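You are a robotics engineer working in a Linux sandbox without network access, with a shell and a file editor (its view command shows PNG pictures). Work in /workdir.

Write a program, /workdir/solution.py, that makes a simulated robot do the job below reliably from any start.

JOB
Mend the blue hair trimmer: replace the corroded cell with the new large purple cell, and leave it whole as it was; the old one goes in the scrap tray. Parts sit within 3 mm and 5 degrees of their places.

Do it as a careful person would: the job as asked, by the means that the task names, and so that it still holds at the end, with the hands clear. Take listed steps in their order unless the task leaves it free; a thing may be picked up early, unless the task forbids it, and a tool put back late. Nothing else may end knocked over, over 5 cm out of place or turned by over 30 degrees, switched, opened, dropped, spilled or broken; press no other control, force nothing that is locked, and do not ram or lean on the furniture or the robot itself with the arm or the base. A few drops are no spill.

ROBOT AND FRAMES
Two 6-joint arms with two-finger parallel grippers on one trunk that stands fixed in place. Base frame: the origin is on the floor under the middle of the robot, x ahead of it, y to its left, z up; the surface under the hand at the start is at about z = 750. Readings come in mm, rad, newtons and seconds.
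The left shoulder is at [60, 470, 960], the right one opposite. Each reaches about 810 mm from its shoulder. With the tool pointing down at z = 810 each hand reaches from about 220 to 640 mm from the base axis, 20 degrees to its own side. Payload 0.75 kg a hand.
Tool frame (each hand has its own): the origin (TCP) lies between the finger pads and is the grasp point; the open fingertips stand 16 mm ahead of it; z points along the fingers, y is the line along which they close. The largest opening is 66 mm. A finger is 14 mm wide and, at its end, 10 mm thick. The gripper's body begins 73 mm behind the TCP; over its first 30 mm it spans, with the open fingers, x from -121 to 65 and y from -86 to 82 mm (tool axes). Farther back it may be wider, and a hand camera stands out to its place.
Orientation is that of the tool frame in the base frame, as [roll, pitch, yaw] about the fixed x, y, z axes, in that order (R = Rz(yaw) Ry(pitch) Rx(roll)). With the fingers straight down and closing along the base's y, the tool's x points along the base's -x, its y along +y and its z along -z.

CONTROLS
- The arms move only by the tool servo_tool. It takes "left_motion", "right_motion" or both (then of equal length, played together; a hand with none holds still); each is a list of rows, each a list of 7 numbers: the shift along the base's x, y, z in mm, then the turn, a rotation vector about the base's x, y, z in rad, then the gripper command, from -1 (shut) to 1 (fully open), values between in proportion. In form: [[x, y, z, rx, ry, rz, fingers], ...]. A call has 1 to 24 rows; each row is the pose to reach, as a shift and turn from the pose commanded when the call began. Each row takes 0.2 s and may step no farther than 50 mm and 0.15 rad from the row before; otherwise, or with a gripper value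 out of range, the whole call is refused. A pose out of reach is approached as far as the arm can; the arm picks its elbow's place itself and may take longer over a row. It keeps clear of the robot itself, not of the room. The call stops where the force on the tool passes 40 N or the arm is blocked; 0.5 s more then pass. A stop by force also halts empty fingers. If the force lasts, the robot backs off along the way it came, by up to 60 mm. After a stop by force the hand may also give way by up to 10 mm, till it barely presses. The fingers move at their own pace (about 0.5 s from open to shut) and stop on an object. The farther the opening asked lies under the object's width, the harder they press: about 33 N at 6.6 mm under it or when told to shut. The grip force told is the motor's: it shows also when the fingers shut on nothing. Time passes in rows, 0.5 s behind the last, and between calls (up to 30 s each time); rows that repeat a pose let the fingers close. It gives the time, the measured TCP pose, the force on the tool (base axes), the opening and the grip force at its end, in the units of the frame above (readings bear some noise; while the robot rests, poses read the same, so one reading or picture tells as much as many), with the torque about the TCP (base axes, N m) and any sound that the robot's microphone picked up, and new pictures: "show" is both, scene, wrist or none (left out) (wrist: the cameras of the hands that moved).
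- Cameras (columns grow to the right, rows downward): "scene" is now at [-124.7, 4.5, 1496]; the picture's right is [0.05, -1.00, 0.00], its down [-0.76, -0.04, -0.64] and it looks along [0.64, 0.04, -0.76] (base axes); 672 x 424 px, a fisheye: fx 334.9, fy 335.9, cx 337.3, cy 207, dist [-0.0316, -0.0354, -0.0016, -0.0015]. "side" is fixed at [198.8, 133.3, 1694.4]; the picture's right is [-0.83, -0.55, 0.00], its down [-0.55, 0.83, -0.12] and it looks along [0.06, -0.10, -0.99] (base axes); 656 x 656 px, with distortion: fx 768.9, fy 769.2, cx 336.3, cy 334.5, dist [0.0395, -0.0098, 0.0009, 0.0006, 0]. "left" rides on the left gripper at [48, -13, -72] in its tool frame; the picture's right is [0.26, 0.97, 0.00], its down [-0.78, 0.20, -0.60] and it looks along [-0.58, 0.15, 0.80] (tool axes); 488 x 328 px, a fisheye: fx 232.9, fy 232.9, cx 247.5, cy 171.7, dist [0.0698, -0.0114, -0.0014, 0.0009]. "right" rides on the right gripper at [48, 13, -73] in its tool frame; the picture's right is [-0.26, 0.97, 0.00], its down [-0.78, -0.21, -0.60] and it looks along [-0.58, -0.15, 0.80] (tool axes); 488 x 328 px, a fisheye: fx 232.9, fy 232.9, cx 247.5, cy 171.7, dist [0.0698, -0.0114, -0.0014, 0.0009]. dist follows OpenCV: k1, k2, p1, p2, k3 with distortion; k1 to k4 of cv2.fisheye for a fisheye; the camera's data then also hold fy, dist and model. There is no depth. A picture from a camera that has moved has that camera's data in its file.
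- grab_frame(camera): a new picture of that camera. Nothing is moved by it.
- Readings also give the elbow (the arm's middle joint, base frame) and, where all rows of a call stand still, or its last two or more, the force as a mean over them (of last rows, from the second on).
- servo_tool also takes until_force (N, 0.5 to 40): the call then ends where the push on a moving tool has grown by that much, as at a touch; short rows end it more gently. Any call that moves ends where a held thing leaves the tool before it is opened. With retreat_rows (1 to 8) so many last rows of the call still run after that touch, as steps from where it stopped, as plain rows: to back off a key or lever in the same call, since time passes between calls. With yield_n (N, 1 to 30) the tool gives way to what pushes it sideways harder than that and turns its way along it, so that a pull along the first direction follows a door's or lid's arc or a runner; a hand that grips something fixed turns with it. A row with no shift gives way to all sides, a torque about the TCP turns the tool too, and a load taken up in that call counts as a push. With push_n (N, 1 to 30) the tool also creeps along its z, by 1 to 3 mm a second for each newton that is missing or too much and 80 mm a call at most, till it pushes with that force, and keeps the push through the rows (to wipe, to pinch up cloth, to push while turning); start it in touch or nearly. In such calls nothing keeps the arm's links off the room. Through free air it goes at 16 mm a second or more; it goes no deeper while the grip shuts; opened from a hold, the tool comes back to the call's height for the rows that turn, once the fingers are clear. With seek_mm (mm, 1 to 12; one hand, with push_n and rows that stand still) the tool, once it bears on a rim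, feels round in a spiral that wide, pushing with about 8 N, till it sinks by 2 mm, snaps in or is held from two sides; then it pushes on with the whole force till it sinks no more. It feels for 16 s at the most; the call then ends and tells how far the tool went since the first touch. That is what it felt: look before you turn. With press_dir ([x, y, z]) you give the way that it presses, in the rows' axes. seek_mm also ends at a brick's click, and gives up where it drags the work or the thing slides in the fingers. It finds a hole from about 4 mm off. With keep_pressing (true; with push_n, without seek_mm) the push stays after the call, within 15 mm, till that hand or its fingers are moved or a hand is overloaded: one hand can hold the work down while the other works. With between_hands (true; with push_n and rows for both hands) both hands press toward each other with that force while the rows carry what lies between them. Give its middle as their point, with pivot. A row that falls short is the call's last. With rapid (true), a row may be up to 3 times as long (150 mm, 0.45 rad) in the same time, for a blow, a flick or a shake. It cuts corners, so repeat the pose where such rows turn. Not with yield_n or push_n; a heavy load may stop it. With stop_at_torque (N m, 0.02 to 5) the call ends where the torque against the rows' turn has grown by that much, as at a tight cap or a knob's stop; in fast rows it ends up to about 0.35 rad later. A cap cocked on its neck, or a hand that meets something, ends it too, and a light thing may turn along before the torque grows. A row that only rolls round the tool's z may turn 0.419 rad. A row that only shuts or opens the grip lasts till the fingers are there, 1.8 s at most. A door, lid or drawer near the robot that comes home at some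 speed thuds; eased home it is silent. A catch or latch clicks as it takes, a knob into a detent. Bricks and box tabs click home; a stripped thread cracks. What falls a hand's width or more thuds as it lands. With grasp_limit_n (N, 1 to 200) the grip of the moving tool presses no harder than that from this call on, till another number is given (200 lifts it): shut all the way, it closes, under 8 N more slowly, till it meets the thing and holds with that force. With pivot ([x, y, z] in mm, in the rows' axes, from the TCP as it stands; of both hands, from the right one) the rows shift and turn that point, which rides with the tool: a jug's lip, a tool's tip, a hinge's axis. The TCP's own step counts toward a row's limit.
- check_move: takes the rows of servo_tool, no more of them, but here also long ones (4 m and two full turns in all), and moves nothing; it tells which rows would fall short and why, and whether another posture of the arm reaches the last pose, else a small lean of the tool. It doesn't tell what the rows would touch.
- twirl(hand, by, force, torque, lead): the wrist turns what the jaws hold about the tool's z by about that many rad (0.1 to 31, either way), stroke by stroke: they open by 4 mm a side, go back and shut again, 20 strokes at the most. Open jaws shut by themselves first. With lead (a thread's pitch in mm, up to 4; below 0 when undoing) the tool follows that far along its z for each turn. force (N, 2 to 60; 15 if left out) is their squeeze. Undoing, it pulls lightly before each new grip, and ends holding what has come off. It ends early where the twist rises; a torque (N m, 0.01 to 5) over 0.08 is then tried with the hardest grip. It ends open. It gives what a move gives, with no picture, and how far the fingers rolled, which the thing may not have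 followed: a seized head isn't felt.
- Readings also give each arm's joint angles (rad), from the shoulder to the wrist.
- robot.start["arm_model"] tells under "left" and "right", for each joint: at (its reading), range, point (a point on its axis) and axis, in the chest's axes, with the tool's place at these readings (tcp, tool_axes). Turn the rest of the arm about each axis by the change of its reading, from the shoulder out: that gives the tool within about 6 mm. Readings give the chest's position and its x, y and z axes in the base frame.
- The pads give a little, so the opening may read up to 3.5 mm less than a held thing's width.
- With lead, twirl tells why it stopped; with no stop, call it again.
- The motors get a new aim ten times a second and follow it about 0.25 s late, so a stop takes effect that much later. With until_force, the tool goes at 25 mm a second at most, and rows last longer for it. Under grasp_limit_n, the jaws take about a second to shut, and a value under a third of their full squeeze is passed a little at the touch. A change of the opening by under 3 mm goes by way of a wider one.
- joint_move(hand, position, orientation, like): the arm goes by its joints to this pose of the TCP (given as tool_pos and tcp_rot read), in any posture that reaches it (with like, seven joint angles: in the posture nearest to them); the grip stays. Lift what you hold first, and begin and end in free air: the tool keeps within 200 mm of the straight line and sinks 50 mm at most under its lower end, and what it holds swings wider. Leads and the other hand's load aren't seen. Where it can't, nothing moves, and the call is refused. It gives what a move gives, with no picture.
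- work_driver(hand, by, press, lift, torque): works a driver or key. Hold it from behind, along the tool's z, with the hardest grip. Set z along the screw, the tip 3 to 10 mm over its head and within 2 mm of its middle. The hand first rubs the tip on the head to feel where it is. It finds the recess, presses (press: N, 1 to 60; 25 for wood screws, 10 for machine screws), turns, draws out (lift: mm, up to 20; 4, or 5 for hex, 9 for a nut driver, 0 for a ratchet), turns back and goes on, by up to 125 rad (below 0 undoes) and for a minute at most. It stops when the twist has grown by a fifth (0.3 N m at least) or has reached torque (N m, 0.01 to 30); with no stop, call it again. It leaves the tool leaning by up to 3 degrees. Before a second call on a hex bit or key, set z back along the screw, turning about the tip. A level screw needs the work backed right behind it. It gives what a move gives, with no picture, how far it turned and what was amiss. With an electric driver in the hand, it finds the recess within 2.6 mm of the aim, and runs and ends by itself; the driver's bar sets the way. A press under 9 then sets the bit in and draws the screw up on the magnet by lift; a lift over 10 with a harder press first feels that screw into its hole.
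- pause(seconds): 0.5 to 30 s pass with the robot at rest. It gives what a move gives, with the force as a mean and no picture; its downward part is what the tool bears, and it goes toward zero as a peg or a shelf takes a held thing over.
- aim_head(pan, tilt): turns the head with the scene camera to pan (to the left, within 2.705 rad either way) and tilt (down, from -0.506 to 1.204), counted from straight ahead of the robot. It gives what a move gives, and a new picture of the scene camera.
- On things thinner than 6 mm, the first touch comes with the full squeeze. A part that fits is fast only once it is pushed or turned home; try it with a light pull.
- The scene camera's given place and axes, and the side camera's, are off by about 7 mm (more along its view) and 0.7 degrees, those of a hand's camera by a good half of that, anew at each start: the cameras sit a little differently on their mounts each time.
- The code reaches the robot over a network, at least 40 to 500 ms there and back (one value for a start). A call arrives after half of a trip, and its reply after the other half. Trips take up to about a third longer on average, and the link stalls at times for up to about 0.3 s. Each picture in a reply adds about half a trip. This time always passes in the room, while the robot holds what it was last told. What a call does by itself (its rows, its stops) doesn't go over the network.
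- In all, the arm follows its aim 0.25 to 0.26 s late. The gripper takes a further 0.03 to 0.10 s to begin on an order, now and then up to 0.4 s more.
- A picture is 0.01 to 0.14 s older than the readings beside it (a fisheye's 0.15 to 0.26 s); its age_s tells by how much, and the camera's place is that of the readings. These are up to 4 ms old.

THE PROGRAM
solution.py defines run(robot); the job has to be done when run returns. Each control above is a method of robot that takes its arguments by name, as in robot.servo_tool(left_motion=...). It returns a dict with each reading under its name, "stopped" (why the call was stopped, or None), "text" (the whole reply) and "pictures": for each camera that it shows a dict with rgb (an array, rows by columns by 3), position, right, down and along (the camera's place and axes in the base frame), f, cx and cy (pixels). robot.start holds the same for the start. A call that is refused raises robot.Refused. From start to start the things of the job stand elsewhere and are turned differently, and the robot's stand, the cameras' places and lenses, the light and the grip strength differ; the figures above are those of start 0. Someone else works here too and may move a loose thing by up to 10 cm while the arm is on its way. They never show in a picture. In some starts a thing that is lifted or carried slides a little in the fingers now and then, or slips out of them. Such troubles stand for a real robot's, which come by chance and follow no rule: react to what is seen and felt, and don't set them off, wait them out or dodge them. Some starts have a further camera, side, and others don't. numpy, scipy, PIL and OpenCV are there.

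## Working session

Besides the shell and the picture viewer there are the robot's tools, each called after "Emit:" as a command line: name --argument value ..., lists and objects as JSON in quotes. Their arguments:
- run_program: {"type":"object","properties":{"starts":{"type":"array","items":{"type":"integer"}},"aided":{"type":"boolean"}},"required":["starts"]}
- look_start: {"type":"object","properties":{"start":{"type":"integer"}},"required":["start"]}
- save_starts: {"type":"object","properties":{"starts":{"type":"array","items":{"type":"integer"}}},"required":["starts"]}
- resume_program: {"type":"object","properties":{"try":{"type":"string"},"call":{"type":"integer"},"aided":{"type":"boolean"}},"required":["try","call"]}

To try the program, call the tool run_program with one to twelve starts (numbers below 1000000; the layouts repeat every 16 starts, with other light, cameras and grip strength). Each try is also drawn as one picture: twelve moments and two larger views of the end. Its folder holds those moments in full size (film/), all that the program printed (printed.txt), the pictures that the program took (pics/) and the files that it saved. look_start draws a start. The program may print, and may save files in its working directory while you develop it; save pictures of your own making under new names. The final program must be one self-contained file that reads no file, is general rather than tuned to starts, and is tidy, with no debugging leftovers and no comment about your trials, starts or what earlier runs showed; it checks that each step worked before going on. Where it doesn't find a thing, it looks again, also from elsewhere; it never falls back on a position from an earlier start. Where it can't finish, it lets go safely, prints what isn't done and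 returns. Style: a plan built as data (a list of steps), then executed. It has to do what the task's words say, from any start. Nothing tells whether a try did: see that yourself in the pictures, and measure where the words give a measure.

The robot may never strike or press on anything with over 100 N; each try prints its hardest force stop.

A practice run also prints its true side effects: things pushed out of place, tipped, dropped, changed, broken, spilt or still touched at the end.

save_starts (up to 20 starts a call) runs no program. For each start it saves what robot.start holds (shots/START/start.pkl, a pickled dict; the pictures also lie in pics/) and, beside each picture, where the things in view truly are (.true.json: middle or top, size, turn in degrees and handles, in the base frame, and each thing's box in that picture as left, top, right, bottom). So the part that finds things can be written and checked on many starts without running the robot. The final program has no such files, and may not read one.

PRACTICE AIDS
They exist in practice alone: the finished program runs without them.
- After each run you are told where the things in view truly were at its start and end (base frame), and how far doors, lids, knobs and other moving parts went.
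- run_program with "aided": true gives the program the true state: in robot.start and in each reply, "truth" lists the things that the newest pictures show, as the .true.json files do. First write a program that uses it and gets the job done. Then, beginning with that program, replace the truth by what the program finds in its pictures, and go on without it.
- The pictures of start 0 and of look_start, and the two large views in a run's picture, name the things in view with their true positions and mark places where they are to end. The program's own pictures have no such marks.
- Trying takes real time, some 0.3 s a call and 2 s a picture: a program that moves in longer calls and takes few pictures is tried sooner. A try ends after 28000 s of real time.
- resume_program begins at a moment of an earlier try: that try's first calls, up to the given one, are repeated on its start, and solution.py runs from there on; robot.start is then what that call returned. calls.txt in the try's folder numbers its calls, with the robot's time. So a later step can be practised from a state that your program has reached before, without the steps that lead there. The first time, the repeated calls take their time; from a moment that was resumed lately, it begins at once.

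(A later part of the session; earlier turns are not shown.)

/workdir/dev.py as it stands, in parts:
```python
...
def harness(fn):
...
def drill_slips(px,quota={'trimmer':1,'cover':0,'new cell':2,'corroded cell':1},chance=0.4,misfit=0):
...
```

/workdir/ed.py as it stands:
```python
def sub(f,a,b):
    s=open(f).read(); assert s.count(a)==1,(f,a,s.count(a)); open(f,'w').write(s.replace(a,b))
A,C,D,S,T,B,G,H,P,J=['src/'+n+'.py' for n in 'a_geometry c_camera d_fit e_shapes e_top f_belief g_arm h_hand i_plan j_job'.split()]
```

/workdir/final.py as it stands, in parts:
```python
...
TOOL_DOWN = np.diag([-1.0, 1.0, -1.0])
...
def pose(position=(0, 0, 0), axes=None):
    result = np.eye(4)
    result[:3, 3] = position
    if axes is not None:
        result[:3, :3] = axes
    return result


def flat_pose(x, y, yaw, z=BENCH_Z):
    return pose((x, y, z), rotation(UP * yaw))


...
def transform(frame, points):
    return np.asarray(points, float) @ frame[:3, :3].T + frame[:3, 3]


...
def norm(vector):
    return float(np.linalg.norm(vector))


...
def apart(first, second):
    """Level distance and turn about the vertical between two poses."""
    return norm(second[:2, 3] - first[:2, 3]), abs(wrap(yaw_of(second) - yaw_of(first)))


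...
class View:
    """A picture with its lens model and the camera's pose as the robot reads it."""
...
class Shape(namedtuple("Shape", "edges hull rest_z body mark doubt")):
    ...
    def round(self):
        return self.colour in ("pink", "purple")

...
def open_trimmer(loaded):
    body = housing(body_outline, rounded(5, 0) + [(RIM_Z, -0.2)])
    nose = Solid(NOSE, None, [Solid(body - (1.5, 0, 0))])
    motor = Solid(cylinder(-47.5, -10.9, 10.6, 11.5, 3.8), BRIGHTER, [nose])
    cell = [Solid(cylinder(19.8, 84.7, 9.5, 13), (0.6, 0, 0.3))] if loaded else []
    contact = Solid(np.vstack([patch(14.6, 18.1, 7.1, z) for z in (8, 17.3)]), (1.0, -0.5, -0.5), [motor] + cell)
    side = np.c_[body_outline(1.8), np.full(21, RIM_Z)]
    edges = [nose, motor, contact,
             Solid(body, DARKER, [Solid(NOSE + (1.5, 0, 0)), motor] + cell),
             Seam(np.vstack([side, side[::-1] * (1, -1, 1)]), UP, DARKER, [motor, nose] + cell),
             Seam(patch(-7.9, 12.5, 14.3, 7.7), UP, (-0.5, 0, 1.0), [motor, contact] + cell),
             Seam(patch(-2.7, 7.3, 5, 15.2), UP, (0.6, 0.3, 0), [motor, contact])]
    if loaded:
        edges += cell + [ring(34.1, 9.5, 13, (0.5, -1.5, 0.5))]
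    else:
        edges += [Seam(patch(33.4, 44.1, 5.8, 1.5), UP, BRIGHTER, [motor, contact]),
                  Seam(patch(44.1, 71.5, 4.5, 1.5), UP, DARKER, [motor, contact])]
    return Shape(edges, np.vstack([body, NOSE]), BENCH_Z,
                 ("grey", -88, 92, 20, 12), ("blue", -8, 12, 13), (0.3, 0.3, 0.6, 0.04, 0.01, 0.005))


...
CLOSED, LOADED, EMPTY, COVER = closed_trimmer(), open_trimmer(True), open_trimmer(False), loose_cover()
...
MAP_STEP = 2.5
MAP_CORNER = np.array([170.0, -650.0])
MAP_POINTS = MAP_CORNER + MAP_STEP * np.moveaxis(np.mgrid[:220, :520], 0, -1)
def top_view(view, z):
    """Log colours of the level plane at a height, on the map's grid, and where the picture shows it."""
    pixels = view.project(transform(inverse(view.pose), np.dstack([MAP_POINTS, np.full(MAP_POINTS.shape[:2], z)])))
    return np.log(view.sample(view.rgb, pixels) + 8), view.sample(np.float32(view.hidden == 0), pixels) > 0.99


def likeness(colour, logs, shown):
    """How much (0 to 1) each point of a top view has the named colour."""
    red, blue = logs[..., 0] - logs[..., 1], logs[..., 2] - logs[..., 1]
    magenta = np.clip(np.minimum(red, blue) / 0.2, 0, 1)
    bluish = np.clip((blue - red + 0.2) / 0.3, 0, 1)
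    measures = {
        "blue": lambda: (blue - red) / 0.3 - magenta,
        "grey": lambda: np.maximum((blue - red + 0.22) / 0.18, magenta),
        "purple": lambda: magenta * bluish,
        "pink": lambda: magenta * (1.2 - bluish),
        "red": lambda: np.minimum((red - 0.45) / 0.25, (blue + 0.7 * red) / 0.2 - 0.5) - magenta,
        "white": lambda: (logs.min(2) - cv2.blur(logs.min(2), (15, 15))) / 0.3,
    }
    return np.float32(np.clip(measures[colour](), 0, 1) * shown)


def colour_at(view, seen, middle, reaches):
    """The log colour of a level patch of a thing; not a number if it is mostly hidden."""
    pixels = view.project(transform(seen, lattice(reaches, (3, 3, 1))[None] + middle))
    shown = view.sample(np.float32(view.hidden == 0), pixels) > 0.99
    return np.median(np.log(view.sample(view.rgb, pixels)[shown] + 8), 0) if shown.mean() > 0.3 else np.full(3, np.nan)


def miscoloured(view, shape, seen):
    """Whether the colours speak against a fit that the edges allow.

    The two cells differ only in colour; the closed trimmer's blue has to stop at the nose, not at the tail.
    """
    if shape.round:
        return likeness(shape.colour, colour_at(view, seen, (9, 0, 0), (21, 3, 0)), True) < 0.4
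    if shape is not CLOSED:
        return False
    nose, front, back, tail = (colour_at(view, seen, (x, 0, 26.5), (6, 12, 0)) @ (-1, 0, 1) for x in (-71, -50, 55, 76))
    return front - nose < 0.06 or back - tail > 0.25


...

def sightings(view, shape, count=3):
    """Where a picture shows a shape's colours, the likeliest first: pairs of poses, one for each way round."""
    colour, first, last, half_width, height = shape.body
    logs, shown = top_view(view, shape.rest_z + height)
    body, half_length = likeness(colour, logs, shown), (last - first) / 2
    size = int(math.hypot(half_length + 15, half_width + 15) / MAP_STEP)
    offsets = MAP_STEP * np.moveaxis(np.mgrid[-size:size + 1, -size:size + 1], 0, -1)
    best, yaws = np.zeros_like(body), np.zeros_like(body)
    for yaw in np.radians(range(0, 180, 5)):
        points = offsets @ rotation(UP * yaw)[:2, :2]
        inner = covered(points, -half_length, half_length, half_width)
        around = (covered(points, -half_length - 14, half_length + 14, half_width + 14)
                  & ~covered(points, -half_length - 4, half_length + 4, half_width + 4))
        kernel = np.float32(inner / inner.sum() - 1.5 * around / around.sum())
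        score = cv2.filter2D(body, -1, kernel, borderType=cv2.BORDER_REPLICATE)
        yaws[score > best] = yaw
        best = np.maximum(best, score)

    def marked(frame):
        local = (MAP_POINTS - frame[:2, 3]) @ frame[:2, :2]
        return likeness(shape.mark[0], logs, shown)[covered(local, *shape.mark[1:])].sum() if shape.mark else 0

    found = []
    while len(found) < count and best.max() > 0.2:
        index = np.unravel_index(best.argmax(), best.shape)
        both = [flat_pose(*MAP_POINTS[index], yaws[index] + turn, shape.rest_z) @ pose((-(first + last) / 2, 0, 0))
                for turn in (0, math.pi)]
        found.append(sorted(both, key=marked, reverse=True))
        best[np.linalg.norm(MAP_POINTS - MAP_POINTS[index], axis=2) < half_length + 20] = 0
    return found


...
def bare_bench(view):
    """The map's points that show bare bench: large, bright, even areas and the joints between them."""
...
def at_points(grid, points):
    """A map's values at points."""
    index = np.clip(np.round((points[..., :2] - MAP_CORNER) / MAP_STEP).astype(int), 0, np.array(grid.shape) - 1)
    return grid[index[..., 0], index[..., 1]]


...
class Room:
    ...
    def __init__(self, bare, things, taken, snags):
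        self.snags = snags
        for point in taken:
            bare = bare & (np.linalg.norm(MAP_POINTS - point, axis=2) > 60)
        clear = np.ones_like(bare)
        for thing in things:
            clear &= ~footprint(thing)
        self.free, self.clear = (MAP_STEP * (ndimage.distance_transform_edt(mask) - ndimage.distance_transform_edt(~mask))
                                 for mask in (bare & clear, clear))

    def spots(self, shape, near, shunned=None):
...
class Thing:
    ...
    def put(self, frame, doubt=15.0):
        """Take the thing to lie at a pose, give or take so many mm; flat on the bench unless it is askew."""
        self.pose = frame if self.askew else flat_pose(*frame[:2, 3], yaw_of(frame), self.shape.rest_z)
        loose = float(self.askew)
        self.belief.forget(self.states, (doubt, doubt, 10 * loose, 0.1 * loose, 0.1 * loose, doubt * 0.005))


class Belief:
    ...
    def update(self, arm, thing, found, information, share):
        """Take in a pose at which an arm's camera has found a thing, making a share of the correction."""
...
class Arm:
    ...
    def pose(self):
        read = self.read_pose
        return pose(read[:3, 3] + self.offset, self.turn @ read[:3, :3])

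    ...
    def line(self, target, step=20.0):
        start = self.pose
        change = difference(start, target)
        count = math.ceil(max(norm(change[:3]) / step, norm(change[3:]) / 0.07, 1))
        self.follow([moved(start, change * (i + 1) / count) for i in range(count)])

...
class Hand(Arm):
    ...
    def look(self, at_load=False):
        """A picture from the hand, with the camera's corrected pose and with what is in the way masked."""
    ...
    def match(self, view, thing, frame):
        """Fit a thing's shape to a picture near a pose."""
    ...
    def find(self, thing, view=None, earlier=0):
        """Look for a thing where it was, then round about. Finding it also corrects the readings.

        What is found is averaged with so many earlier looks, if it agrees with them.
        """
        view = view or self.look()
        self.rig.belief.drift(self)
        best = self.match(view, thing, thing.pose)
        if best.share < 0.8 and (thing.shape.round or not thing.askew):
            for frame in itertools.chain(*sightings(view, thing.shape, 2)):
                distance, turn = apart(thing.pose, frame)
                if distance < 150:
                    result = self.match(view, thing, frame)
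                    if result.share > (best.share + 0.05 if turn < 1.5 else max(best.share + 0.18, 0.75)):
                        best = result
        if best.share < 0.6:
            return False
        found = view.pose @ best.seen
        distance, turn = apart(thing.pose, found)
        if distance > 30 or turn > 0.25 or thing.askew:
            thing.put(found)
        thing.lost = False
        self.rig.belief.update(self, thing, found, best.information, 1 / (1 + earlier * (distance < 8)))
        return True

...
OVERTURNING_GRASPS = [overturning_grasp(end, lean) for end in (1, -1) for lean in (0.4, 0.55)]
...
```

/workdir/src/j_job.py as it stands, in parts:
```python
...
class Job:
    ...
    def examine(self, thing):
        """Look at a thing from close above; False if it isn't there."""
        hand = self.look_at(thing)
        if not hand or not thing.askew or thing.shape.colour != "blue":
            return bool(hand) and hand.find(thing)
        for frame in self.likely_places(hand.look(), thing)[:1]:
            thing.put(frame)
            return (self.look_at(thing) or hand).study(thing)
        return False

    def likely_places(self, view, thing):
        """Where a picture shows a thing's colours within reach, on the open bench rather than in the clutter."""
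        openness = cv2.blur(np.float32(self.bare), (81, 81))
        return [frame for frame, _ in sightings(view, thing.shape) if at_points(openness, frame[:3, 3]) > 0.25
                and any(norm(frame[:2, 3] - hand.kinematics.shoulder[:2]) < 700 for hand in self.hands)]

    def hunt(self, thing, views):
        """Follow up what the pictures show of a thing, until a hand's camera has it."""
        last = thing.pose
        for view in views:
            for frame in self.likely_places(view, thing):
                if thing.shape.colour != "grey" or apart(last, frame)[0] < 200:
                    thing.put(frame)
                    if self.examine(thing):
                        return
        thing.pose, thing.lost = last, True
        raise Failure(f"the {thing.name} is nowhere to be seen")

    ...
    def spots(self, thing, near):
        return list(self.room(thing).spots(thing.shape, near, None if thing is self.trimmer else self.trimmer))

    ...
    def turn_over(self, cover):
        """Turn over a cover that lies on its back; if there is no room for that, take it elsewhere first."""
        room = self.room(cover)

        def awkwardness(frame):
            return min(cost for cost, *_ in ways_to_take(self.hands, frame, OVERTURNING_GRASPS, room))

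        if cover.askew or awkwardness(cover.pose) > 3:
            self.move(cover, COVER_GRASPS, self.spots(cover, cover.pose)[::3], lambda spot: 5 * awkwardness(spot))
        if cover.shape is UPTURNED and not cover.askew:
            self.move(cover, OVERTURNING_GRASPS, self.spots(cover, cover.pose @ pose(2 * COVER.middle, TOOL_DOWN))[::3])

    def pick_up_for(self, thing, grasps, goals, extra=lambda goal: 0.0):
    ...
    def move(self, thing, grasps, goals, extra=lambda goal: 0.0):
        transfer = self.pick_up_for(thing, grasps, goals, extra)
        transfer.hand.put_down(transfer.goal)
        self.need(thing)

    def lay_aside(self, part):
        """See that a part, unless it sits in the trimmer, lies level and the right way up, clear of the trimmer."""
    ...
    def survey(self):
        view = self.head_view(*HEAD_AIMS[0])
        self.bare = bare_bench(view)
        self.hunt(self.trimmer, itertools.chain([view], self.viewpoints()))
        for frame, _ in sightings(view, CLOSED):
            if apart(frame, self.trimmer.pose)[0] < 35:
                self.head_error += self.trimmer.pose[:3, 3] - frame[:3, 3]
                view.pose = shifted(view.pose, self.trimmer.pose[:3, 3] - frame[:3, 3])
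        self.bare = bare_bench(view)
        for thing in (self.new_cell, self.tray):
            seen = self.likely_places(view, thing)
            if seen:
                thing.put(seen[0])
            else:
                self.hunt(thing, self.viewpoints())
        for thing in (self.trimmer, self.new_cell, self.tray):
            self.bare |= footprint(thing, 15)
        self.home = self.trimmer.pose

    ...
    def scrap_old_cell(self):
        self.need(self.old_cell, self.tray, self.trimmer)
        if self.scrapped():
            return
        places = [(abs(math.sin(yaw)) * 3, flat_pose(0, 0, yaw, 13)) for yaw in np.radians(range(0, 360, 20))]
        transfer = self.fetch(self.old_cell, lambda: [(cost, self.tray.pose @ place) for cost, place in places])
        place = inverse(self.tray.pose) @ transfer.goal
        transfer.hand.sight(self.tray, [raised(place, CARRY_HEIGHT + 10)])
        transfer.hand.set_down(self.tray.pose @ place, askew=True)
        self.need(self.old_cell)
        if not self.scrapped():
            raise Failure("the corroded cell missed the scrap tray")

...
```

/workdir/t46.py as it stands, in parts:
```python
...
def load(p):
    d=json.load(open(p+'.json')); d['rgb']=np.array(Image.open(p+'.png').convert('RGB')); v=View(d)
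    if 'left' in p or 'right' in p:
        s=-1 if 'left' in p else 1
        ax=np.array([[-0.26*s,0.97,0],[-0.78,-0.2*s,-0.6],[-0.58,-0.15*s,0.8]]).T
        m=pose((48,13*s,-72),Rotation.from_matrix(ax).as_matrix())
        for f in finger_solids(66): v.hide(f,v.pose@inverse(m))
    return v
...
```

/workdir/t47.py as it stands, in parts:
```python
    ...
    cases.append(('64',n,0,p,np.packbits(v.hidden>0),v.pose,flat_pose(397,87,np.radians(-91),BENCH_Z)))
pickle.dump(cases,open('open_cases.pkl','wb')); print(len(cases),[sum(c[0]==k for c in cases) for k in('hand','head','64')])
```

```bash
cd /workdir && cat > /tmp/e1.py <<'EOF'
from ed import *
sub(T,'''        "grey": lambda: np.maximum((blue - red + 0.22) / 0.18, magenta),
''','''        "black": lambda: np.maximum(np.minimum((np.percentile(logs[shown, 1], 70) - logs[..., 1] - 0.6) / 0.5,
                                               (0.5 - blue + red) / 0.2), magenta),
        "grey": lambda: np.maximum((blue - red + 0.22) / 0.18, magenta),
''')
sub(S,'''("grey", -88, 92, 20, 12), ("blue", -8, 12, 13)''','''("black", -59, 92, 21, 11), ("blue", -8, 12, 13)''')
sub(T,'''def sightings(view, shape, count=3):
    """Where a picture shows a shape's colours, the likeliest first: pairs of poses, one for each way round."""
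''','''def within(distance, point):
    """The map's points that lie within a distance of a point."""
    return np.linalg.norm(MAP_POINTS - point[:2], axis=2) < distance


def sightings(view, shape, region, count):
    """Where in a region a picture shows a shape's colours, the likeliest first: a pose for each way round."""
''')
sub(T,'''        score = cv2.filter2D(body, -1, kernel, borderType=cv2.BORDER_REPLICATE)
''','''        score = cv2.filter2D(body, -1, kernel, borderType=cv2.BORDER_REPLICATE) * region
''')
sub(T,'''        best[np.linalg.norm(MAP_POINTS - MAP_POINTS[index], axis=2) < half_length + 20] = 0
''','''        best[within(half_length + 20, MAP_POINTS[index])] = 0
''')
sub(T,'''            bare = bare & (np.linalg.norm(MAP_POINTS - point, axis=2) > 60)
''','''            bare = bare & ~within(60, point)
''')
sub(T,'''        self.free, self.clear = (MAP_STEP * (ndimage.distance_transform_edt(mask) - ndimage.distance_transform_edt(~mask))
                                 for mask in (bare & clear, clear))
''','''        depth = ndimage.distance_transform_edt
        self.free, self.clear = (MAP_STEP * (depth(mask) - depth(~mask)) for mask in (bare & clear, clear))
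''')
sub(T,'''    nose, front, back, tail = (colour_at(view, seen, (x, 0, 26.5), (6, 12, 0)) @ (-1, 0, 1) for x in (-71, -50, 55, 76))
''','''    nose, front, back, tail = (colour_at(view, seen, (x, 0, 26.5), (6, 12, 0)) @ (-1, 0, 1)
                               for x in (-71, -50, 55, 76))
''')
sub(H,'''            for frame in itertools.chain(*sightings(view, thing.shape, 2)):
                distance, turn = apart(thing.pose, frame)
                if distance < 150:
                    result = self.match(view, thing, frame)
                    if result.share > (best.share + 0.05 if turn < 1.5 else max(best.share + 0.18, 0.75)):
                        best = result
''','''            for frame in itertools.chain(*sightings(view, thing.shape, within(150, thing.pose[:3, 3]), 2)):
                result = self.match(view, thing, frame)
                if result.share > max(best.share + (0.05 if apart(thing.pose, frame)[1] < 1.5 else 0.18), 0.7):
                    best = result
''')
sub(J,'''        for frame in self.likely_places(hand.look(), thing)[:1]:
''','''        for frame in self.likely_places(hand.look(), thing, within(150, thing.pose[:3, 3]))[:1]:
''')
sub(J,'''    def likely_places(self, view, thing):
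        """Where a picture shows a thing's colours within reach, on the open bench rather than in the clutter."""
        openness = cv2.blur(np.float32(self.bare), (81, 81))
        return [frame for frame, _ in sightings(view, thing.shape) if at_points(openness, frame[:3, 3]) > 0.25
                and any(norm(frame[:2, 3] - hand.kinematics.shoulder[:2]) < 700 for hand in self.hands)]
''','''    def likely_places(self, view, thing, region=True):
        """Where a picture shows a thing's colours within reach, on the open bench rather than in the clutter."""
        reach = within(700, self.left.kinematics.shoulder) | within(700, self.right.kinematics.shoulder)
        region = region & reach & (cv2.blur(np.float32(self.bare), (81, 81)) > 0.25)
        return [frame for frame, _ in sightings(view, thing.shape, region, 3)]
''')
sub(J,'''        last = thing.pose
        for view in views:
            for frame in self.likely_places(view, thing):
                if thing.shape.colour != "grey" or apart(last, frame)[0] < 200:
                    thing.put(frame)
                    if self.examine(thing):
                        return
''','''        last = thing.pose
        region = thing.shape.colour != "black" or within(200, last[:3, 3])
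        for view in views:
            for frame in self.likely_places(view, thing, region):
                thing.put(frame)
                if self.examine(thing):
                    return
''')
sub(J,'''        for frame, _ in sightings(view, CLOSED):
            if apart(frame, self.trimmer.pose)[0] < 35:
''','''        for frame, _ in sightings(view, CLOSED, within(50, self.trimmer.pose[:3, 3]), 1):
            if apart(frame, self.trimmer.pose)[0] < 35:
''')
sub(J,'''            return
        places = [(abs(math.sin(yaw))''','''            return
        self.lay_aside(self.cover)
        places = [(abs(math.sin(yaw))''')
sub(J,'''            self.move(cover, OVERTURNING_GRASPS, self.spots(cover, cover.pose @ pose(2 * COVER.middle, TOOL_DOWN))[::3])
''','''            overturned = cover.pose @ pose(2 * COVER.middle, TOOL_DOWN)
            self.move(cover, OVERTURNING_GRASPS, self.spots(cover, overturned)[::3])
''')
EOF
PYTHONPATH=/workdir python /tmp/e1.py; cat > t48.py <<'EOF'
from dev import *
cases=pickle.load(open('open_cases.pkl','rb')); res={}; ims=[]
rng=np.random.default_rng(0)
for kind,d,n,p,hid,vp,true in cases:
    v=View(p)
    if hid is not None: v.hidden=np.unpackbits(hid)[:v.hidden.size].reshape(v.hidden.shape); v.pose=vp
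    S=sightings(v,LOADED,within(150,true[:3,3]+rng.uniform(-50,50,3)),2)
    hit=[(i,j) for i,s in enumerate(S) for j,f in enumerate(s) if apart(true,f)[0]<(20 if kind=='hand' else 30) and apart(true,f)[1]<0.15]
    res.setdefault(kind,[]).append((bool(hit),bool(hit) and hit[0][0]==0,bool(hit) and hit[0][1]==0))
    if not hit:
        logs,shown=top_view(v,761); i,j=np.round((true[:2,3]-MAP_CORNER)/2.5).astype(int); sl=np.s_[max(i-45,0):max(i-45,0)+90,j-45:j+45]
        im=np.exp(logs)[...,::-1].copy()
        for s in S: a=((transform(s[0],[(-59,0,0),(92,0,0)])[:,:2]-MAP_CORNER)/2.5).astype(int)[:,::-1]; cv2.line(im,tuple(a[0].tolist()),tuple(a[1].tolist()),(0,255,0))
        ims.append(np.hstack([im[sl],255*likeness('black',logs,shown)[sl][...,None].repeat(3,2)]))
print({k:(len(v),*np.sum(v,0).tolist()) for k,v in res.items()})
ims=ims[-24:]; ims+=[ims[0]*0]*(-len(ims)%6)
cv2.imwrite('v/m.png',cv2.resize(np.vstack([np.hstack(ims[i:i+6]) for i in range(0,len(ims),6)]).clip(0,255).astype(np.uint8),None,fx=1.3,fy=1.3))
EOF
python t48.py
```

```text
{'hand': (87, 58, 51, 52), 'head': (36, 32, 32, 31), '64': (7, 5, 4, 5)}
```

View /workdir/v/m.png

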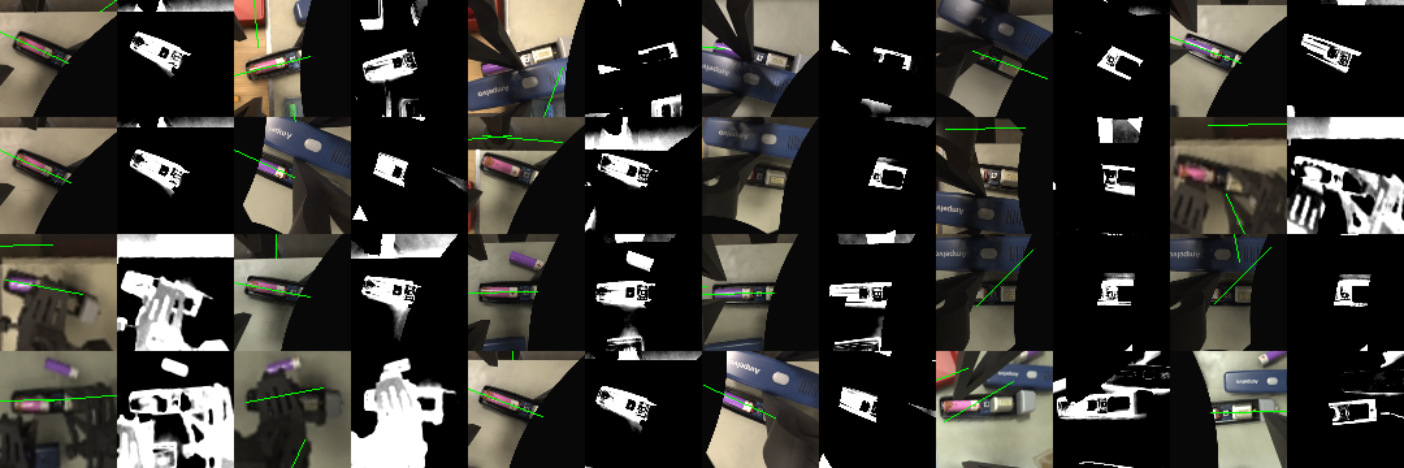

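```bash
cd /workdir && cat > /tmp/e1.py <<'EOF'
from ed import *
sub(T,'''    body, half_length = likeness(colour, logs, shown), (last - first) / 2
''','''    body, half_length = likeness(colour, logs, shown), (last - first) / 2
    possible = np.where(shown, body, np.float32(0.15))
''')
sub(T,'''        kernel = np.float32(inner / inner.sum() - 1.5 * around / around.sum())
        score = cv2.filter2D(body, -1, kernel, borderType=cv2.BORDER_REPLICATE) * region
''','''        score = (mean_over(possible, inner) - 1.5 * mean_over(body, around)) * region
''')
sub(T,'''def sightings(''','''def mean_over(grid, mask):
    return cv2.filter2D(grid, -1, np.float32(mask / mask.sum()), borderType=cv2.BORDER_REPLICATE)


def sightings(''')
EOF
PYTHONPATH=/workdir python /tmp/e1.py; time python t48.py; grep -n "sightings\|shots" t[0-9]*.py | cut -c1-110 | tail -12; ls shots | wc -l; ls shots/0 shots/0/pics
```

```text
{'hand': (87, 72, 64, 65), 'head': (36, 32, 32, 31), '64': (7, 5, 5, 5)}
t20.py:17:        tr={t['name']:t for t in json.load(open(f'shots/{i}/pics/000_scene.true.json'))['things'] if
t20.py:20:            SCORES.clear(); F=[f[0] for f in sightings(v,sh)]; t=tr.get(n)
t21.py:5:    def __init__(s,i): s.start=pickle.load(open(f'shots/{i}/start.pkl','rb'))
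t21.py:8:    for t in (job.trimmer,job.new_cell,job.tray): t.put(sightings(v,t.shape)[0][0])
t22.py:3:st=pickle.load(open('shots/5/start.pkl','rb'))
t22.py:11:    st=pickle.load(open(f'shots/{i}/start.pkl','rb')); print(i,Kinematics(st,'left').shoulder,Kinema
t31.py:38:    s=[f for f,_ in sightings(vs[0],COVER) if norm(transform(f,COVER.middle)[:2]-pm)<40]
t39.py:17:    print(d[5:],can,best,[int(100*at(t.pose)) for t in (job.trimmer,job.new_cell,job.tray)],'false',
t46.py:16:        print(n,[(*np.round(f[0][:2,3]).astype(int).tolist(),round(np.degrees(yaw_of(f[0])))) for f 
t48.py:7:    S=sightings(v,LOADED,within(150,true[:3,3]+rng.uniform(-50,50,3)),2)
t7.py:4:    L=np.array([x[2] for x in o]); T=np.array([x[3] for x in o]); Q=np.array([x[5] for x in o]); K=Kin
t9.py:4:st=pickle.load(open('shots/13/start.pkl','rb'))
16
shots/0:
pics
start.pkl

shots/0/pics:
000_left.json
000_left.png
000_left.true.json
000_right.json
000_right.png
000_right.true.json
000_scene.json
000_scene.png
000_scene.true.json
000_side.json
000_side.png
000_side.true.json
real	1m44.053s
user	1m44.021s
sys	0m0.860s
```

```bash
cd /workdir && cat > t49.py <<'EOF'
from dev import *
import glob,json
class R:
    def __init__(s,st): s.start=st
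for d in sorted(glob.glob('runs/030*')+glob.glob('runs/035*')+glob.glob('runs/041*')):
    if not os.path.exists(d+'/log.pkl'): continue
    start,log=pickle.load(open(d+'/log.pkl','rb')); i=int(d.split('start')[1])%16
    p=next(r['pictures']['scene'] for n,k,r in log if n=='grab_frame' and k['camera']=='scene')
    tr={}
    for c in('scene','side','right','left'):
        f=f'shots/{i}/pics/000_{c}.true.json'
        if os.path.exists(f): tr.update({t['name']:t for t in json.load(open(f))['things'] if 'centre' in t})
    job=Job(R(start)); v=View(p); job.bare=bare_bench(v); o=[]
    for t,n in((job.trimmer,'large trimmer shell'),(job.new_cell,'large purple cell'),(job.tray,'scrap tray')):
        F=job.likely_places(v,t); T=flat_pose(*tr[n]['centre'][:2],np.radians(tr[n]['yaw']),0)
        a=[(norm(f[:2,3]-T[:2,3]),np.degrees(apart(f,T)[1])) for f in F]
        if not a or a[0][0]>30 or (a[0][1]>10 and t is not job.tray): o.append((n,np.round(a).tolist()))
    print(d[5:]+str(o) if o else '.',end=' ',flush=True)
EOF
timeout 550 python t49.py; grep -A12 '"scrap tray"' shots/0/pics/000_scene.true.json | tr -d '\n ' | cut -c1-200
```

```text
. . . . . . . . . . . . . . . . . . . . . . . . . . . {"time_s":0.0,"things":[{"name":"largetrimmershell","centre":[416.0,158.0,764.0],"size":[188.0,46.0,28.0],"yaw":-58.0,"tilt":0,"foot_top_z":[750.0,778.0],"box":[261,216,325,241]},{"name":"largepurplec
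```

```bash
cd /workdir && cp -r src bak/src_1930; cat > solution.py <<'EOF'
import sys,os; sys.path.insert(0,'/workdir')
import dev
k=int(os.getcwd().split('start')[-1])
dev.SEED=1
run=dev.harness(dev.job_run if k==64 else lambda px: dev.drill_slips(px,{'trimmer':k%2,'cover':2,'new cell':1,'corroded cell':1},misfit=k%3==2))
EOF
```

```text
(no output)
```

Emit:
run_program --starts '[64,60,62,68,69,71]' --aided true

```text
start 64: the program ran to its end; ended at 523 s after 292 calls; force stops 0; side effects: none; picture: runs/043_start64/film.png
truly, at the start (base frame, mm): large trimmer shell middle [416.0, 158.0, 764.0], turned -58.0 degrees; large purple cell middle [294.0, 191.0, 759.0], turned 111.0 degrees; blue trimmer cover middle [425.0, 144.0, 769.0], turned -58.0 degrees; scrap tray top [313.0, -21.0, 754.0], turned 107.0 degrees; scrap tray middle [313.0, -21.0, 762.0], turned 107.0 degrees; new parts tray middle [325.0, 320.0, 756.0], turned -90.0 degrees; battery cell middle [555.0, 20.0, 759.0], turned 180.0 degrees; flux brush middle [518.0, -153.0, 754.0], turned -92.0 degrees; battery cell middle [555.0, 62.0, 759.0], turned 180.0 degrees; spare cell tray middle [555.0, 60.0, 754.0], turned 90.0 degrees; brass wool pot middle [584.0, -68.0, 766.0], turned 90.0 degrees; cell charger plug middle [575.0, 427.0, 806.0], turned 0.0 degrees; battery cell middle [555.0, 104.0, 759.0], turned 180.0 degrees; flux tin lid middle [584.0, -148.0, 768.0], turned 90.0 degrees; flux tin middle [584.0, -148.0, 761.0], turned 90.0 degrees; cell charger cord middle [584.0, 335.0, 757.0]
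truly, at the end (base frame, mm): large trimmer shell middle [410.0, 156.0, 764.0], turned -60.0 degrees; large purple cell middle [437.0, 111.0, 763.0], turned -60.0 degrees; blue trimmer cover middle [419.0, 141.0, 769.0], turned -60.0 degrees; corroded cell middle [315.0, -20.0, 763.0], turned 105.0 degrees; scrap tray top [313.0, -21.0, 754.0], turned 107.0 degrees; new parts tray middle [325.0, 320.0, 756.0], turned -90.0 degrees; contact cleaner nozzle middle [584.0, -416.0, 964.0], slid to -0.0 (shut 0.0, open 3.0); stubby screwdriver middle [518.0, -310.0, 766.0], turned 95.0 degrees; contact cleaner can middle [584.0, -408.0, 853.0], turned 90.0 degrees; cell charger plug middle [575.0, 427.0, 806.0], turned 0.0 degrees; cell charger cord middle [584.0, 335.0, 757.0]; clear tape roll middle [582.0, -348.0, 762.0], turned 90.0 degrees; stiff cleaning brush middle [522.0, -582.0, 754.0], turned 93.0 degrees; computer mouse middle [585.0, -250.0, 772.0], turned 174.0 degrees; flux brush middle [518.0, -153.0, 754.0], turned -92.0 degrees; thermal pad blister pack middle [620.0, -485.0, 756.0], turned 78.0 degrees
truly, parts that move: soldering iron button slides from 0 (shut) to 1 (open) mm: -0 at the start, -0 to -0 on the way, -0 at the end; contact cleaner nozzle slides from 0 (shut) to 3 (open) mm: -0 at the start, -0 to -0 on the way, -0 at the end; charger button slides from 0 (shut) to 1 (open) mm: -0 at the start, -0 to -0 on the way, -0 at the end; combination pliers handle turns from 0 (shut) to 28 (open) degrees: 0 at the start, 0 to 0 on the way, 0 at the end; cell charger spring contact slides from -1 (shut) to 2 (open) mm: -0.6 at the start, -0.6 to -0.6 on the way, -0.6 at the end; cell tester spring contact slides from -1 (shut) to 2 (open) mm: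 -0.6 at the start, -0.6 to -0.6 on the way, -0.6 at the end
Done: the trimmer has its new cell and is closed; the corroded cell is in the scrap tray.
END calls 292 t 522.6 real 811 cpu 85

start 60: the program ran to its end; ended at 564 s after 244 calls; force stops 0; side effects: tr body is still touched; picture: runs/043_start60/film.png
truly, at the start (base frame, mm): large trimmer shell middle [405.0, 95.0, 764.0], turned -118.0 degrees; large purple cell middle [296.0, 244.0, 759.0], turned 116.0 degrees; blue trimmer cover middle [397.0, 80.0, 769.0], turned -118.0 degrees; scrap tray top [380.0, -135.0, 754.0], turned -90.0 degrees; scrap tray middle [380.0, -135.0, 762.0], turned -90.0 degrees; new parts tray middle [375.0, 270.0, 756.0], turned -90.0 degrees; battery cell middle [605.0, -30.0, 759.0], turned 180.0 degrees; battery cell middle [605.0, 12.0, 759.0], turned 180.0 degrees; flux brush middle [568.0, -203.0, 754.0], turned -92.0 degrees; spare cell tray middle [605.0, 10.0, 754.0], turned 90.0 degrees; battery cell middle [605.0, 54.0, 759.0], turned 180.0 degrees; cell charger plug middle [625.0, 377.0, 806.0], turned 0.0 degrees; brass wool pot middle [634.0, -118.0, 766.0], turned 90.0 degrees; flux tin lid middle [634.0, -198.0, 768.0], turned 90.0 degrees; cell charger cord middle [634.0, 285.0, 757.0]; flux tin middle [634.0, -198.0, 761.0], turned 90.0 degrees
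truly, at the end (base frame, mm): large trimmer shell middle [225.0, -412.0, 936.0], turned 22.0 degrees; large trimmer motor middle [197.0, -423.0, 927.0], turned 22.0 degrees; switch board middle [228.0, -410.0, 938.0], turned 22.0 degrees; large purple cell middle [296.0, 244.0, 759.0], turned 116.0 degrees; blue trimmer cover middle [501.0, -111.0, 760.0], turned -99.0 degrees; corroded cell middle [272.0, -392.0, 949.0], turned 22.0 degrees; scrap tray top [380.0, -135.0, 754.0], turned -90.0 degrees; new parts tray middle [375.0, 270.0, 756.0], turned -90.0 degrees; scrap tray middle [380.0, -135.0, 762.0], turned -90.0 degrees; stubby screwdriver middle [568.0, -360.0, 766.0], turned 95.0 degrees; contact cleaner nozzle middle [634.0, -466.0, 964.0], slid to -0.0 (shut 0.0, open 3.0); contact cleaner can middle [634.0, -458.0, 853.0], turned 90.0 degrees; cell charger plug middle [625.0, 377.0, 806.0], turned 0.0 degrees; flux brush middle [568.0, -203.0, 754.0], turned -92.0 degrees; clear tape roll middle [632.0, -398.0, 762.0], turned 90.0 degrees; computer mouse middle [635.0, -300.0, 772.0], turned 174.0 degrees
truly, parts that move: contact cleaner nozzle slides from 0 (shut) to 3 (open) mm: -0 at the start, -0 to -0 on the way, -0 at the end; charger button slides from 0 (shut) to 1 (open) mm: -0 at the start, -0 to -0 on the way, -0 at the end; cell charger spring contact slides from -1 (shut) to 2 (open) mm: -0.6 at the start, -0.6 to -0.6 on the way, -0.6 at the end; soldering iron button slides from 0 (shut) to 1 (open) mm: -0 at the start, -0 to -0 on the way, -0 at the end; bit case lid turns from 0 (shut) to 115 (open) degrees: -0 at the start, -0 to -0 on the way, -0 at the end; combination pliers handle turns from 0 (shut) to 28 (open) degrees: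 0 at the start, 0 to 0 on the way, 0 at the end
Trouble: DROP cover [85] from [505.2 -99.9 754.8] -> [501, -111, 760] y-99.0 t0
Trouble: the held thing left the tool
Trouble: DROP corroded cell [133] from [334.5  26.2 805.7] -> [330, 28, 768] y-99.0 t4
Trouble: the held thing left the tool
Trouble: something is in the way of the corroded cell
Trouble: the corroded cell isn't where it was x7
Not done: put the corroded cell in the scrap tray; fit the new cell; put the cover back on; put the trimmer ba
END calls 244 t 563.4 real 904 cpu 135

start 62: the program ran to its end; ended at 618 s after 341 calls; force stops 0; side effects: none; picture: runs/043_start62/film.png
truly, at the start (base frame, mm): large trimmer shell middle [427.0, 4.0, 764.0], turned -103.0 degrees; large purple cell middle [542.0, -110.0, 759.0], turned 77.0 degrees; blue trimmer cover middle [423.0, -12.0, 769.0], turned -103.0 degrees; scrap tray top [430.0, -235.0, 754.0], turned -90.0 degrees; scrap tray middle [430.0, -235.0, 762.0], turned -90.0 degrees; new parts tray middle [425.0, 170.0, 756.0], turned -90.0 degrees; flux brush middle [618.0, -303.0, 754.0], turned -92.0 degrees; battery cell middle [655.0, -130.0, 759.0], turned 180.0 degrees; battery cell middle [655.0, -88.0, 759.0], turned 180.0 degrees; spare cell tray middle [655.0, -90.0, 754.0], turned 90.0 degrees; brass wool pot middle [684.0, -218.0, 766.0], turned 90.0 degrees; battery cell middle [655.0, -46.0, 759.0], turned 180.0 degrees; flux tin lid middle [684.0, -298.0, 768.0], turned 90.0 degrees; flux tin middle [684.0, -298.0, 761.0], turned 90.0 degrees; cell charger plug middle [675.0, 277.0, 806.0], turned 0.0 degrees; cell charger cord middle [684.0, 185.0, 757.0]
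truly, at the end (base frame, mm): large trimmer shell middle [402.0, -119.0, 764.0], turned -97.0 degrees; large trimmer motor middle [406.0, -87.0, 763.0], turned -97.0 degrees; switch board middle [401.0, -122.0, 764.0], turned -97.0 degrees; large purple cell middle [542.0, -110.0, 759.0], turned 77.0 degrees; blue trimmer cover middle [551.0, 36.0, 760.0], turned -80.0 degrees; corroded cell middle [396.0, -171.0, 763.0], turned -96.0 degrees; scrap tray top [435.0, -266.0, 754.0], turned -76.0 degrees; scrap tray middle [435.0, -266.0, 762.0], turned -76.0 degrees; new parts tray middle [425.0, 170.0, 756.0], turned -90.0 degrees; stubby screwdriver middle [618.0, -460.0, 766.0], turned 95.0 degrees; flux brush middle [618.0, -303.0, 754.0], turned -92.0 degrees; contact cleaner nozzle middle [684.0, -566.0, 964.0], slid to -0.0 (shut 0.0, open 3.0)
truly, parts that move: contact cleaner nozzle slides from 0 (shut) to 3 (open) mm: -0 at the start, -0 to -0 on the way, -0 at the end; charger button slides from 0 (shut) to 1 (open) mm: -0 at the start, -0 to -0 on the way, -0 at the end; cell charger spring contact slides from -1 (shut) to 2 (open) mm: -0.6 at the start, -0.6 to -0.6 on the way, -0.6 at the end; cell tester spring contact slides from -1 (shut) to 2 (open) mm: -0.6 at the start, -0.6 to -0.6 on the way, -0.6 at the end
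Trouble: DROP cover [46] from [428.   12.4 795.4] -> [420, -10, 771] y-104.0 t0
Trouble: the held thing left the tool
Trouble: DROP cover [83] from [431.   16.8 795.5] -> [421, -8, 772] y-101.0 t1
Trouble: the held thing left the tool
Trouble: DROP corroded cell [162] from [416.7 -33.4 806.2] -> [410, -37, 770] y-102.0 t13
Trouble: the held thing left the tool
Trouble: row 1 steps farther than a row can; nothing moved
Trouble: there was no room for the fingers round the corroded cell
Trouble: the fingers don't get round the corroded cell x2
Trouble: there was no room for the fingers round the corroded cell
Trouble: the corroded cell isn't where it was
Trouble: the fingers don't get round the corroded cell
Trouble: the corroded cell isn't where it was
Not done: put the corroded cell in the scrap tray; fit the new cell; put the cover back on; put the trimmer ba
END calls 340 t 618.4 real 877 cpu 117

start 68: the program ran to its end; ended at 851 s after 486 calls; force stops 0; side effects: none; picture: runs/043_start68/film.png
truly, at the start (base frame, mm): large trimmer shell middle [353.0, 22.0, 764.0], turned -104.0 degrees; large purple cell middle [251.0, -60.0, 759.0], turned 76.0 degrees; blue trimmer cover middle [349.0, 5.0, 769.0], turned -104.0 degrees; scrap tray top [280.0, -185.0, 754.0], turned -90.0 degrees; new parts tray middle [275.0, 220.0, 756.0], turned -90.0 degrees; scrap tray middle [280.0, -185.0, 762.0], turned -90.0 degrees; flux brush middle [468.0, -253.0, 754.0], turned -92.0 degrees; battery cell middle [505.0, -80.0, 759.0], turned 180.0 degrees; cell charger plug middle [525.0, 327.0, 806.0], turned 0.0 degrees; cell charger cord middle [534.0, 235.0, 757.0]; battery cell middle [505.0, 4.0, 759.0], turned 180.0 degrees;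 brass wool pot middle [534.0, -168.0, 766.0], turned 90.0 degrees; battery cell middle [505.0, -38.0, 759.0], turned 180.0 degrees; spare cell tray middle [505.0, -40.0, 754.0], turned 90.0 degrees; cell charger middle [570.0, 90.0, 768.0], turned -90.0 degrees; flux tin lid middle [534.0, -248.0, 768.0], turned 90.0 degrees
truly, at the end (base frame, mm): large trimmer shell middle [355.0, 27.0, 764.0], turned -106.0 degrees; large trimmer motor middle [364.0, 57.0, 763.0], turned -106.0 degrees; switch board middle [354.0, 24.0, 764.0], turned -106.0 degrees; large purple cell middle [340.0, -24.0, 763.0], turned -107.0 degrees; blue trimmer cover middle [350.0, 10.0, 769.0], turned -106.0 degrees; corroded cell middle [283.0, -183.0, 763.0], turned 90.0 degrees; scrap tray top [280.0, -185.0, 754.0], turned -90.0 degrees; new parts tray middle [275.0, 220.0, 756.0], turned -90.0 degrees; stubby screwdriver middle [468.0, -410.0, 766.0], turned 95.0 degrees; contact cleaner nozzle middle [534.0, -516.0, 964.0], slid to -0.0 (shut 0.0, open 3.0); scrap tray middle [280.0, -185.0, 762.0], turned -90.0 degrees; contact cleaner can middle [534.0, -508.0, 853.0], turned 90.0 degrees; cell charger plug middle [525.0, 327.0, 806.0], turned 0.0 degrees; flux brush middle [468.0, -253.0, 754.0], turned -92.0 degrees; computer mouse middle [535.0, -350.0, 772.0], turned 174.0 degrees; clear tape roll middle [532.0, -448.0, 762.0], turned 90.0 degrees
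truly, parts that move: contact cleaner nozzle slides from 0 (shut) to 3 (open) mm: -0 at the start, -0 to -0 on the way, -0 at the end; charger button slides from 0 (shut) to 1 (open) mm: -0 at the start, -0 to -0 on the way, -0 at the end; cell charger spring contact slides from -1 (shut) to 2 (open) mm: -0.6 at the start, -0.6 to -0.6 on the way, -0.6 at the end; soldering iron button slides from 0 (shut) to 1 (open) mm: -0 at the start, -0 to -0 on the way, -0 at the end; cell tester spring contact slides from -1 (shut) to 2 (open) mm: -0.6 at the start, -0.6 to -0.6 on the way, -0.6 at the end
Trouble: DROP corroded cell [102] from [339.2 -30.7 808.8] -> [335, -28, 767] y-107.0 t1
Trouble: the held thing left the tool
Trouble: DROP new cell [177] from [267.3 -45.6 806.6] -> [264, -41, 759] y135.0 t15
Trouble: the held thing left the tool
Trouble: DROP cover [282] from [ 425.5 -158.2  788.8] -> [414, -170, 760] y-104.0 t0
Trouble: the held thing left the tool
Trouble: DROP cover [316] from [ 426.9 -156.9  781.1] -> [423, -174, 760] y-106.0 t0
Trouble: the held thing left the tool
Trouble: the cover doesn't snap in
Trouble: something is in the way of the cover
Done: the trimmer has its new cell and is closed; the corroded cell is in the scrap tray.
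END calls 486 t 850.6 real 1269 cpu 154

start 69: the program ran to its end; ended at 620 s after 332 calls; force stops 0; side effects: none; picture: runs/043_start69/film.png
truly, at the start (base frame, mm): large trimmer shell middle [408.0, 15.0, 764.0], turned -118.0 degrees; large purple cell middle [363.0, 272.0, 759.0], turned 120.0 degrees; blue trimmer cover middle [400.0, 0.0, 769.0], turned -118.0 degrees; scrap tray top [421.0, -165.0, 754.0], turned 104.0 degrees; new parts tray middle [375.0, 170.0, 756.0], turned -90.0 degrees; scrap tray middle [421.0, -165.0, 762.0], turned 104.0 degrees; cell charger plug middle [625.0, 277.0, 806.0], turned 0.0 degrees; cell charger cord middle [634.0, 185.0, 757.0]; battery cell middle [605.0, -46.0, 759.0], turned -180.0 degrees; cell charger middle [670.0, 40.0, 768.0], turned -90.0 degrees; battery cell middle [605.0, -88.0, 759.0], turned -180.0 degrees
truly, at the end (base frame, mm): large trimmer shell middle [404.0, 8.0, 764.0], turned -119.0 degrees; large purple cell middle [379.0, -38.0, 763.0], turned -119.0 degrees; blue trimmer cover middle [396.0, -7.0, 769.0], turned -119.0 degrees; corroded cell middle [422.0, -162.0, 763.0], turned 103.0 degrees; scrap tray top [421.0, -165.0, 754.0], turned 104.0 degrees; new parts tray middle [375.0, 170.0, 756.0], turned -90.0 degrees; scrap tray middle [421.0, -165.0, 762.0], turned 104.0 degrees; stubby screwdriver middle [568.0, -460.0, 766.0], turned 95.0 degrees; flux brush middle [568.0, -303.0, 754.0], turned -92.0 degrees; contact cleaner nozzle middle [634.0, -566.0, 964.0], slid to -0.0 (shut 0.0, open 3.0); cell charger plug middle [625.0, 277.0, 806.0], turned 0.0 degrees; contact cleaner can middle [634.0, -558.0, 853.0], turned 90.0 degrees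; computer mouse middle [635.0, -400.0, 772.0], turned 174.0 degrees; clear tape roll middle [632.0, -498.0, 762.0], turned 90.0 degrees; flux tin lid middle [634.0, -298.0, 768.0], turned 90.0 degrees; flux tin middle [634.0, -298.0, 761.0], turned 90.0 degrees
truly, parts that move: contact cleaner nozzle slides from 0 (shut) to 3 (open) mm: -0 at the start, -0 to -0 on the way, -0 at the end; charger button slides from 0 (shut) to 1 (open) mm: -0 at the start, -0 to -0 on the way, -0 at the end; cell charger spring contact slides from -1 (shut) to 2 (open) mm: -0.6 at the start, -0.6 to -0.6 on the way, -0.6 at the end; cell tester spring contact slides from -1 (shut) to 2 (open) mm: -0.6 at the start, -0.6 to -0.6 on the way, -0.6 at the end
Trouble: DROP trimmer [26] from [408.5  22.1 778.5] -> [405, 19, 764] y-118.0 t0
Trouble: the held thing left the tool
Trouble: DROP cover [115] from [512.8 -27.2 753.7] -> [510, -60, 760] y-88.0 t0
Trouble: the held thing left the tool
Trouble: DROP cover [251] from [518.1 -30.9 785.7] -> [512, -61, 760] y-97.0 t0
Trouble: the held thing left the tool
Done: the trimmer has its new cell and is closed; the corroded cell is in the scrap tray.
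END calls 332 t 619.5 real 910 cpu 109

start 71: the program ran to its end; ended at 1018 s after 489 calls; force stops 0; side effects: none; picture: runs/043_start71/film.png
truly, at the start (base frame, mm): large trimmer shell middle [357.0, 77.0, 764.0], turned -127.0 degrees; large purple cell middle [329.0, 199.0, 759.0], turned 11.0 degrees; blue trimmer cover middle [347.0, 63.0, 769.0], turned -127.0 degrees; scrap tray top [330.0, -135.0, 754.0], turned -90.0 degrees; scrap tray middle [330.0, -135.0, 762.0], turned -90.0 degrees; new parts tray middle [325.0, 270.0, 756.0], turned -90.0 degrees; flux brush middle [518.0, -203.0, 754.0], turned -92.0 degrees; battery cell middle [555.0, -30.0, 759.0], turned 180.0 degrees; battery cell middle [555.0, 12.0, 759.0], turned 180.0 degrees; spare cell tray middle [555.0, 10.0, 754.0], turned 90.0 degrees; brass wool pot middle [584.0, -118.0, 766.0], turned 90.0 degrees; battery cell middle [555.0, 54.0, 759.0], turned 180.0 degrees; flux tin lid middle [584.0, -198.0, 768.0], turned 90.0 degrees; cell charger plug middle [575.0, 377.0, 806.0], turned 0.0 degrees; flux tin middle [584.0, -198.0, 761.0], turned 90.0 degrees; cell charger cord middle [584.0, 285.0, 757.0]
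truly, at the end (base frame, mm): large trimmer shell middle [356.0, 63.0, 764.0], turned -125.0 degrees; large purple cell middle [326.0, 21.0, 763.0], turned -126.0 degrees; blue trimmer cover middle [346.0, 49.0, 769.0], turned -126.0 degrees; corroded cell middle [333.0, -132.0, 763.0], turned 90.0 degrees; scrap tray top [330.0, -135.0, 754.0], turned -90.0 degrees; new parts tray middle [325.0, 270.0, 756.0], turned -90.0 degrees; contact cleaner nozzle middle [584.0, -466.0, 964.0], slid to -0.0 (shut 0.0, open 3.0); stubby screwdriver middle [518.0, -360.0, 766.0], turned 95.0 degrees; contact cleaner can middle [584.0, -458.0, 853.0], turned 90.0 degrees; cell charger plug middle [575.0, 377.0, 806.0], turned 0.0 degrees; scrap tray middle [330.0, -135.0, 762.0], turned -90.0 degrees; clear tape roll middle [582.0, -398.0, 762.0], turned 90.0 degrees; cell charger cord middle [584.0, 285.0, 757.0]; computer mouse middle [585.0, -300.0, 772.0], turned 174.0 degrees; stiff cleaning brush middle [522.0, -632.0, 754.0], turned 93.0 degrees; flux brush middle [518.0, -203.0, 754.0], turned -92.0 degrees
truly, parts that move: contact cleaner nozzle slides from 0 (shut) to 3 (open) mm: -0 at the start, -0 to -0 on the way, -0 at the end; charger button slides from 0 (shut) to 1 (open) mm: -0 at the start, -0 to -0 on the way, -0 at the end; cell charger spring contact slides from -1 (shut) to 2 (open) mm: -0.6 at the start, -0.6 to -0.6 on the way, -0.6 at the end; cell tester spring contact slides from -1 (shut) to 2 (open) mm: -0.6 at the start, -0.6 to -0.6 on the way, -0.6 at the end
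Trouble: DROP trimmer [24] from [354.7  84.  786.1] -> [356, 77, 764] y-127.0 t0
Trouble: the held thing left the tool
Trouble: DROP cover [110] from [297.1  83.8 780.3] -> [326, 47, 760] y-94.0 t0
Trouble: the held thing left the tool
Trouble: the cover isn't where it was
Trouble: the trimmer lies elsewhere
Trouble: there was no room for the fingers round the cover
Trouble: the trimmer isn't where it was
Trouble: there was no room for the fingers round the cover
Trouble: DROP corroded cell [271] from [ 333.2 -121.6  785.4] -> [333, -132, 763] y90.0 t1
Trouble: the held thing left the tool
Trouble: DROP cover [368] from [319.6  78.2 784.7] -> [326, 45, 760] y-100.0 t0
Trouble: the held thing left the tool
Trouble: the fingers don't get round the cover
Done: the trimmer has its new cell and is closed; the corroded cell is in the scrap tray.
END calls 489 t 1018.2 real 1529 cpu 268
```

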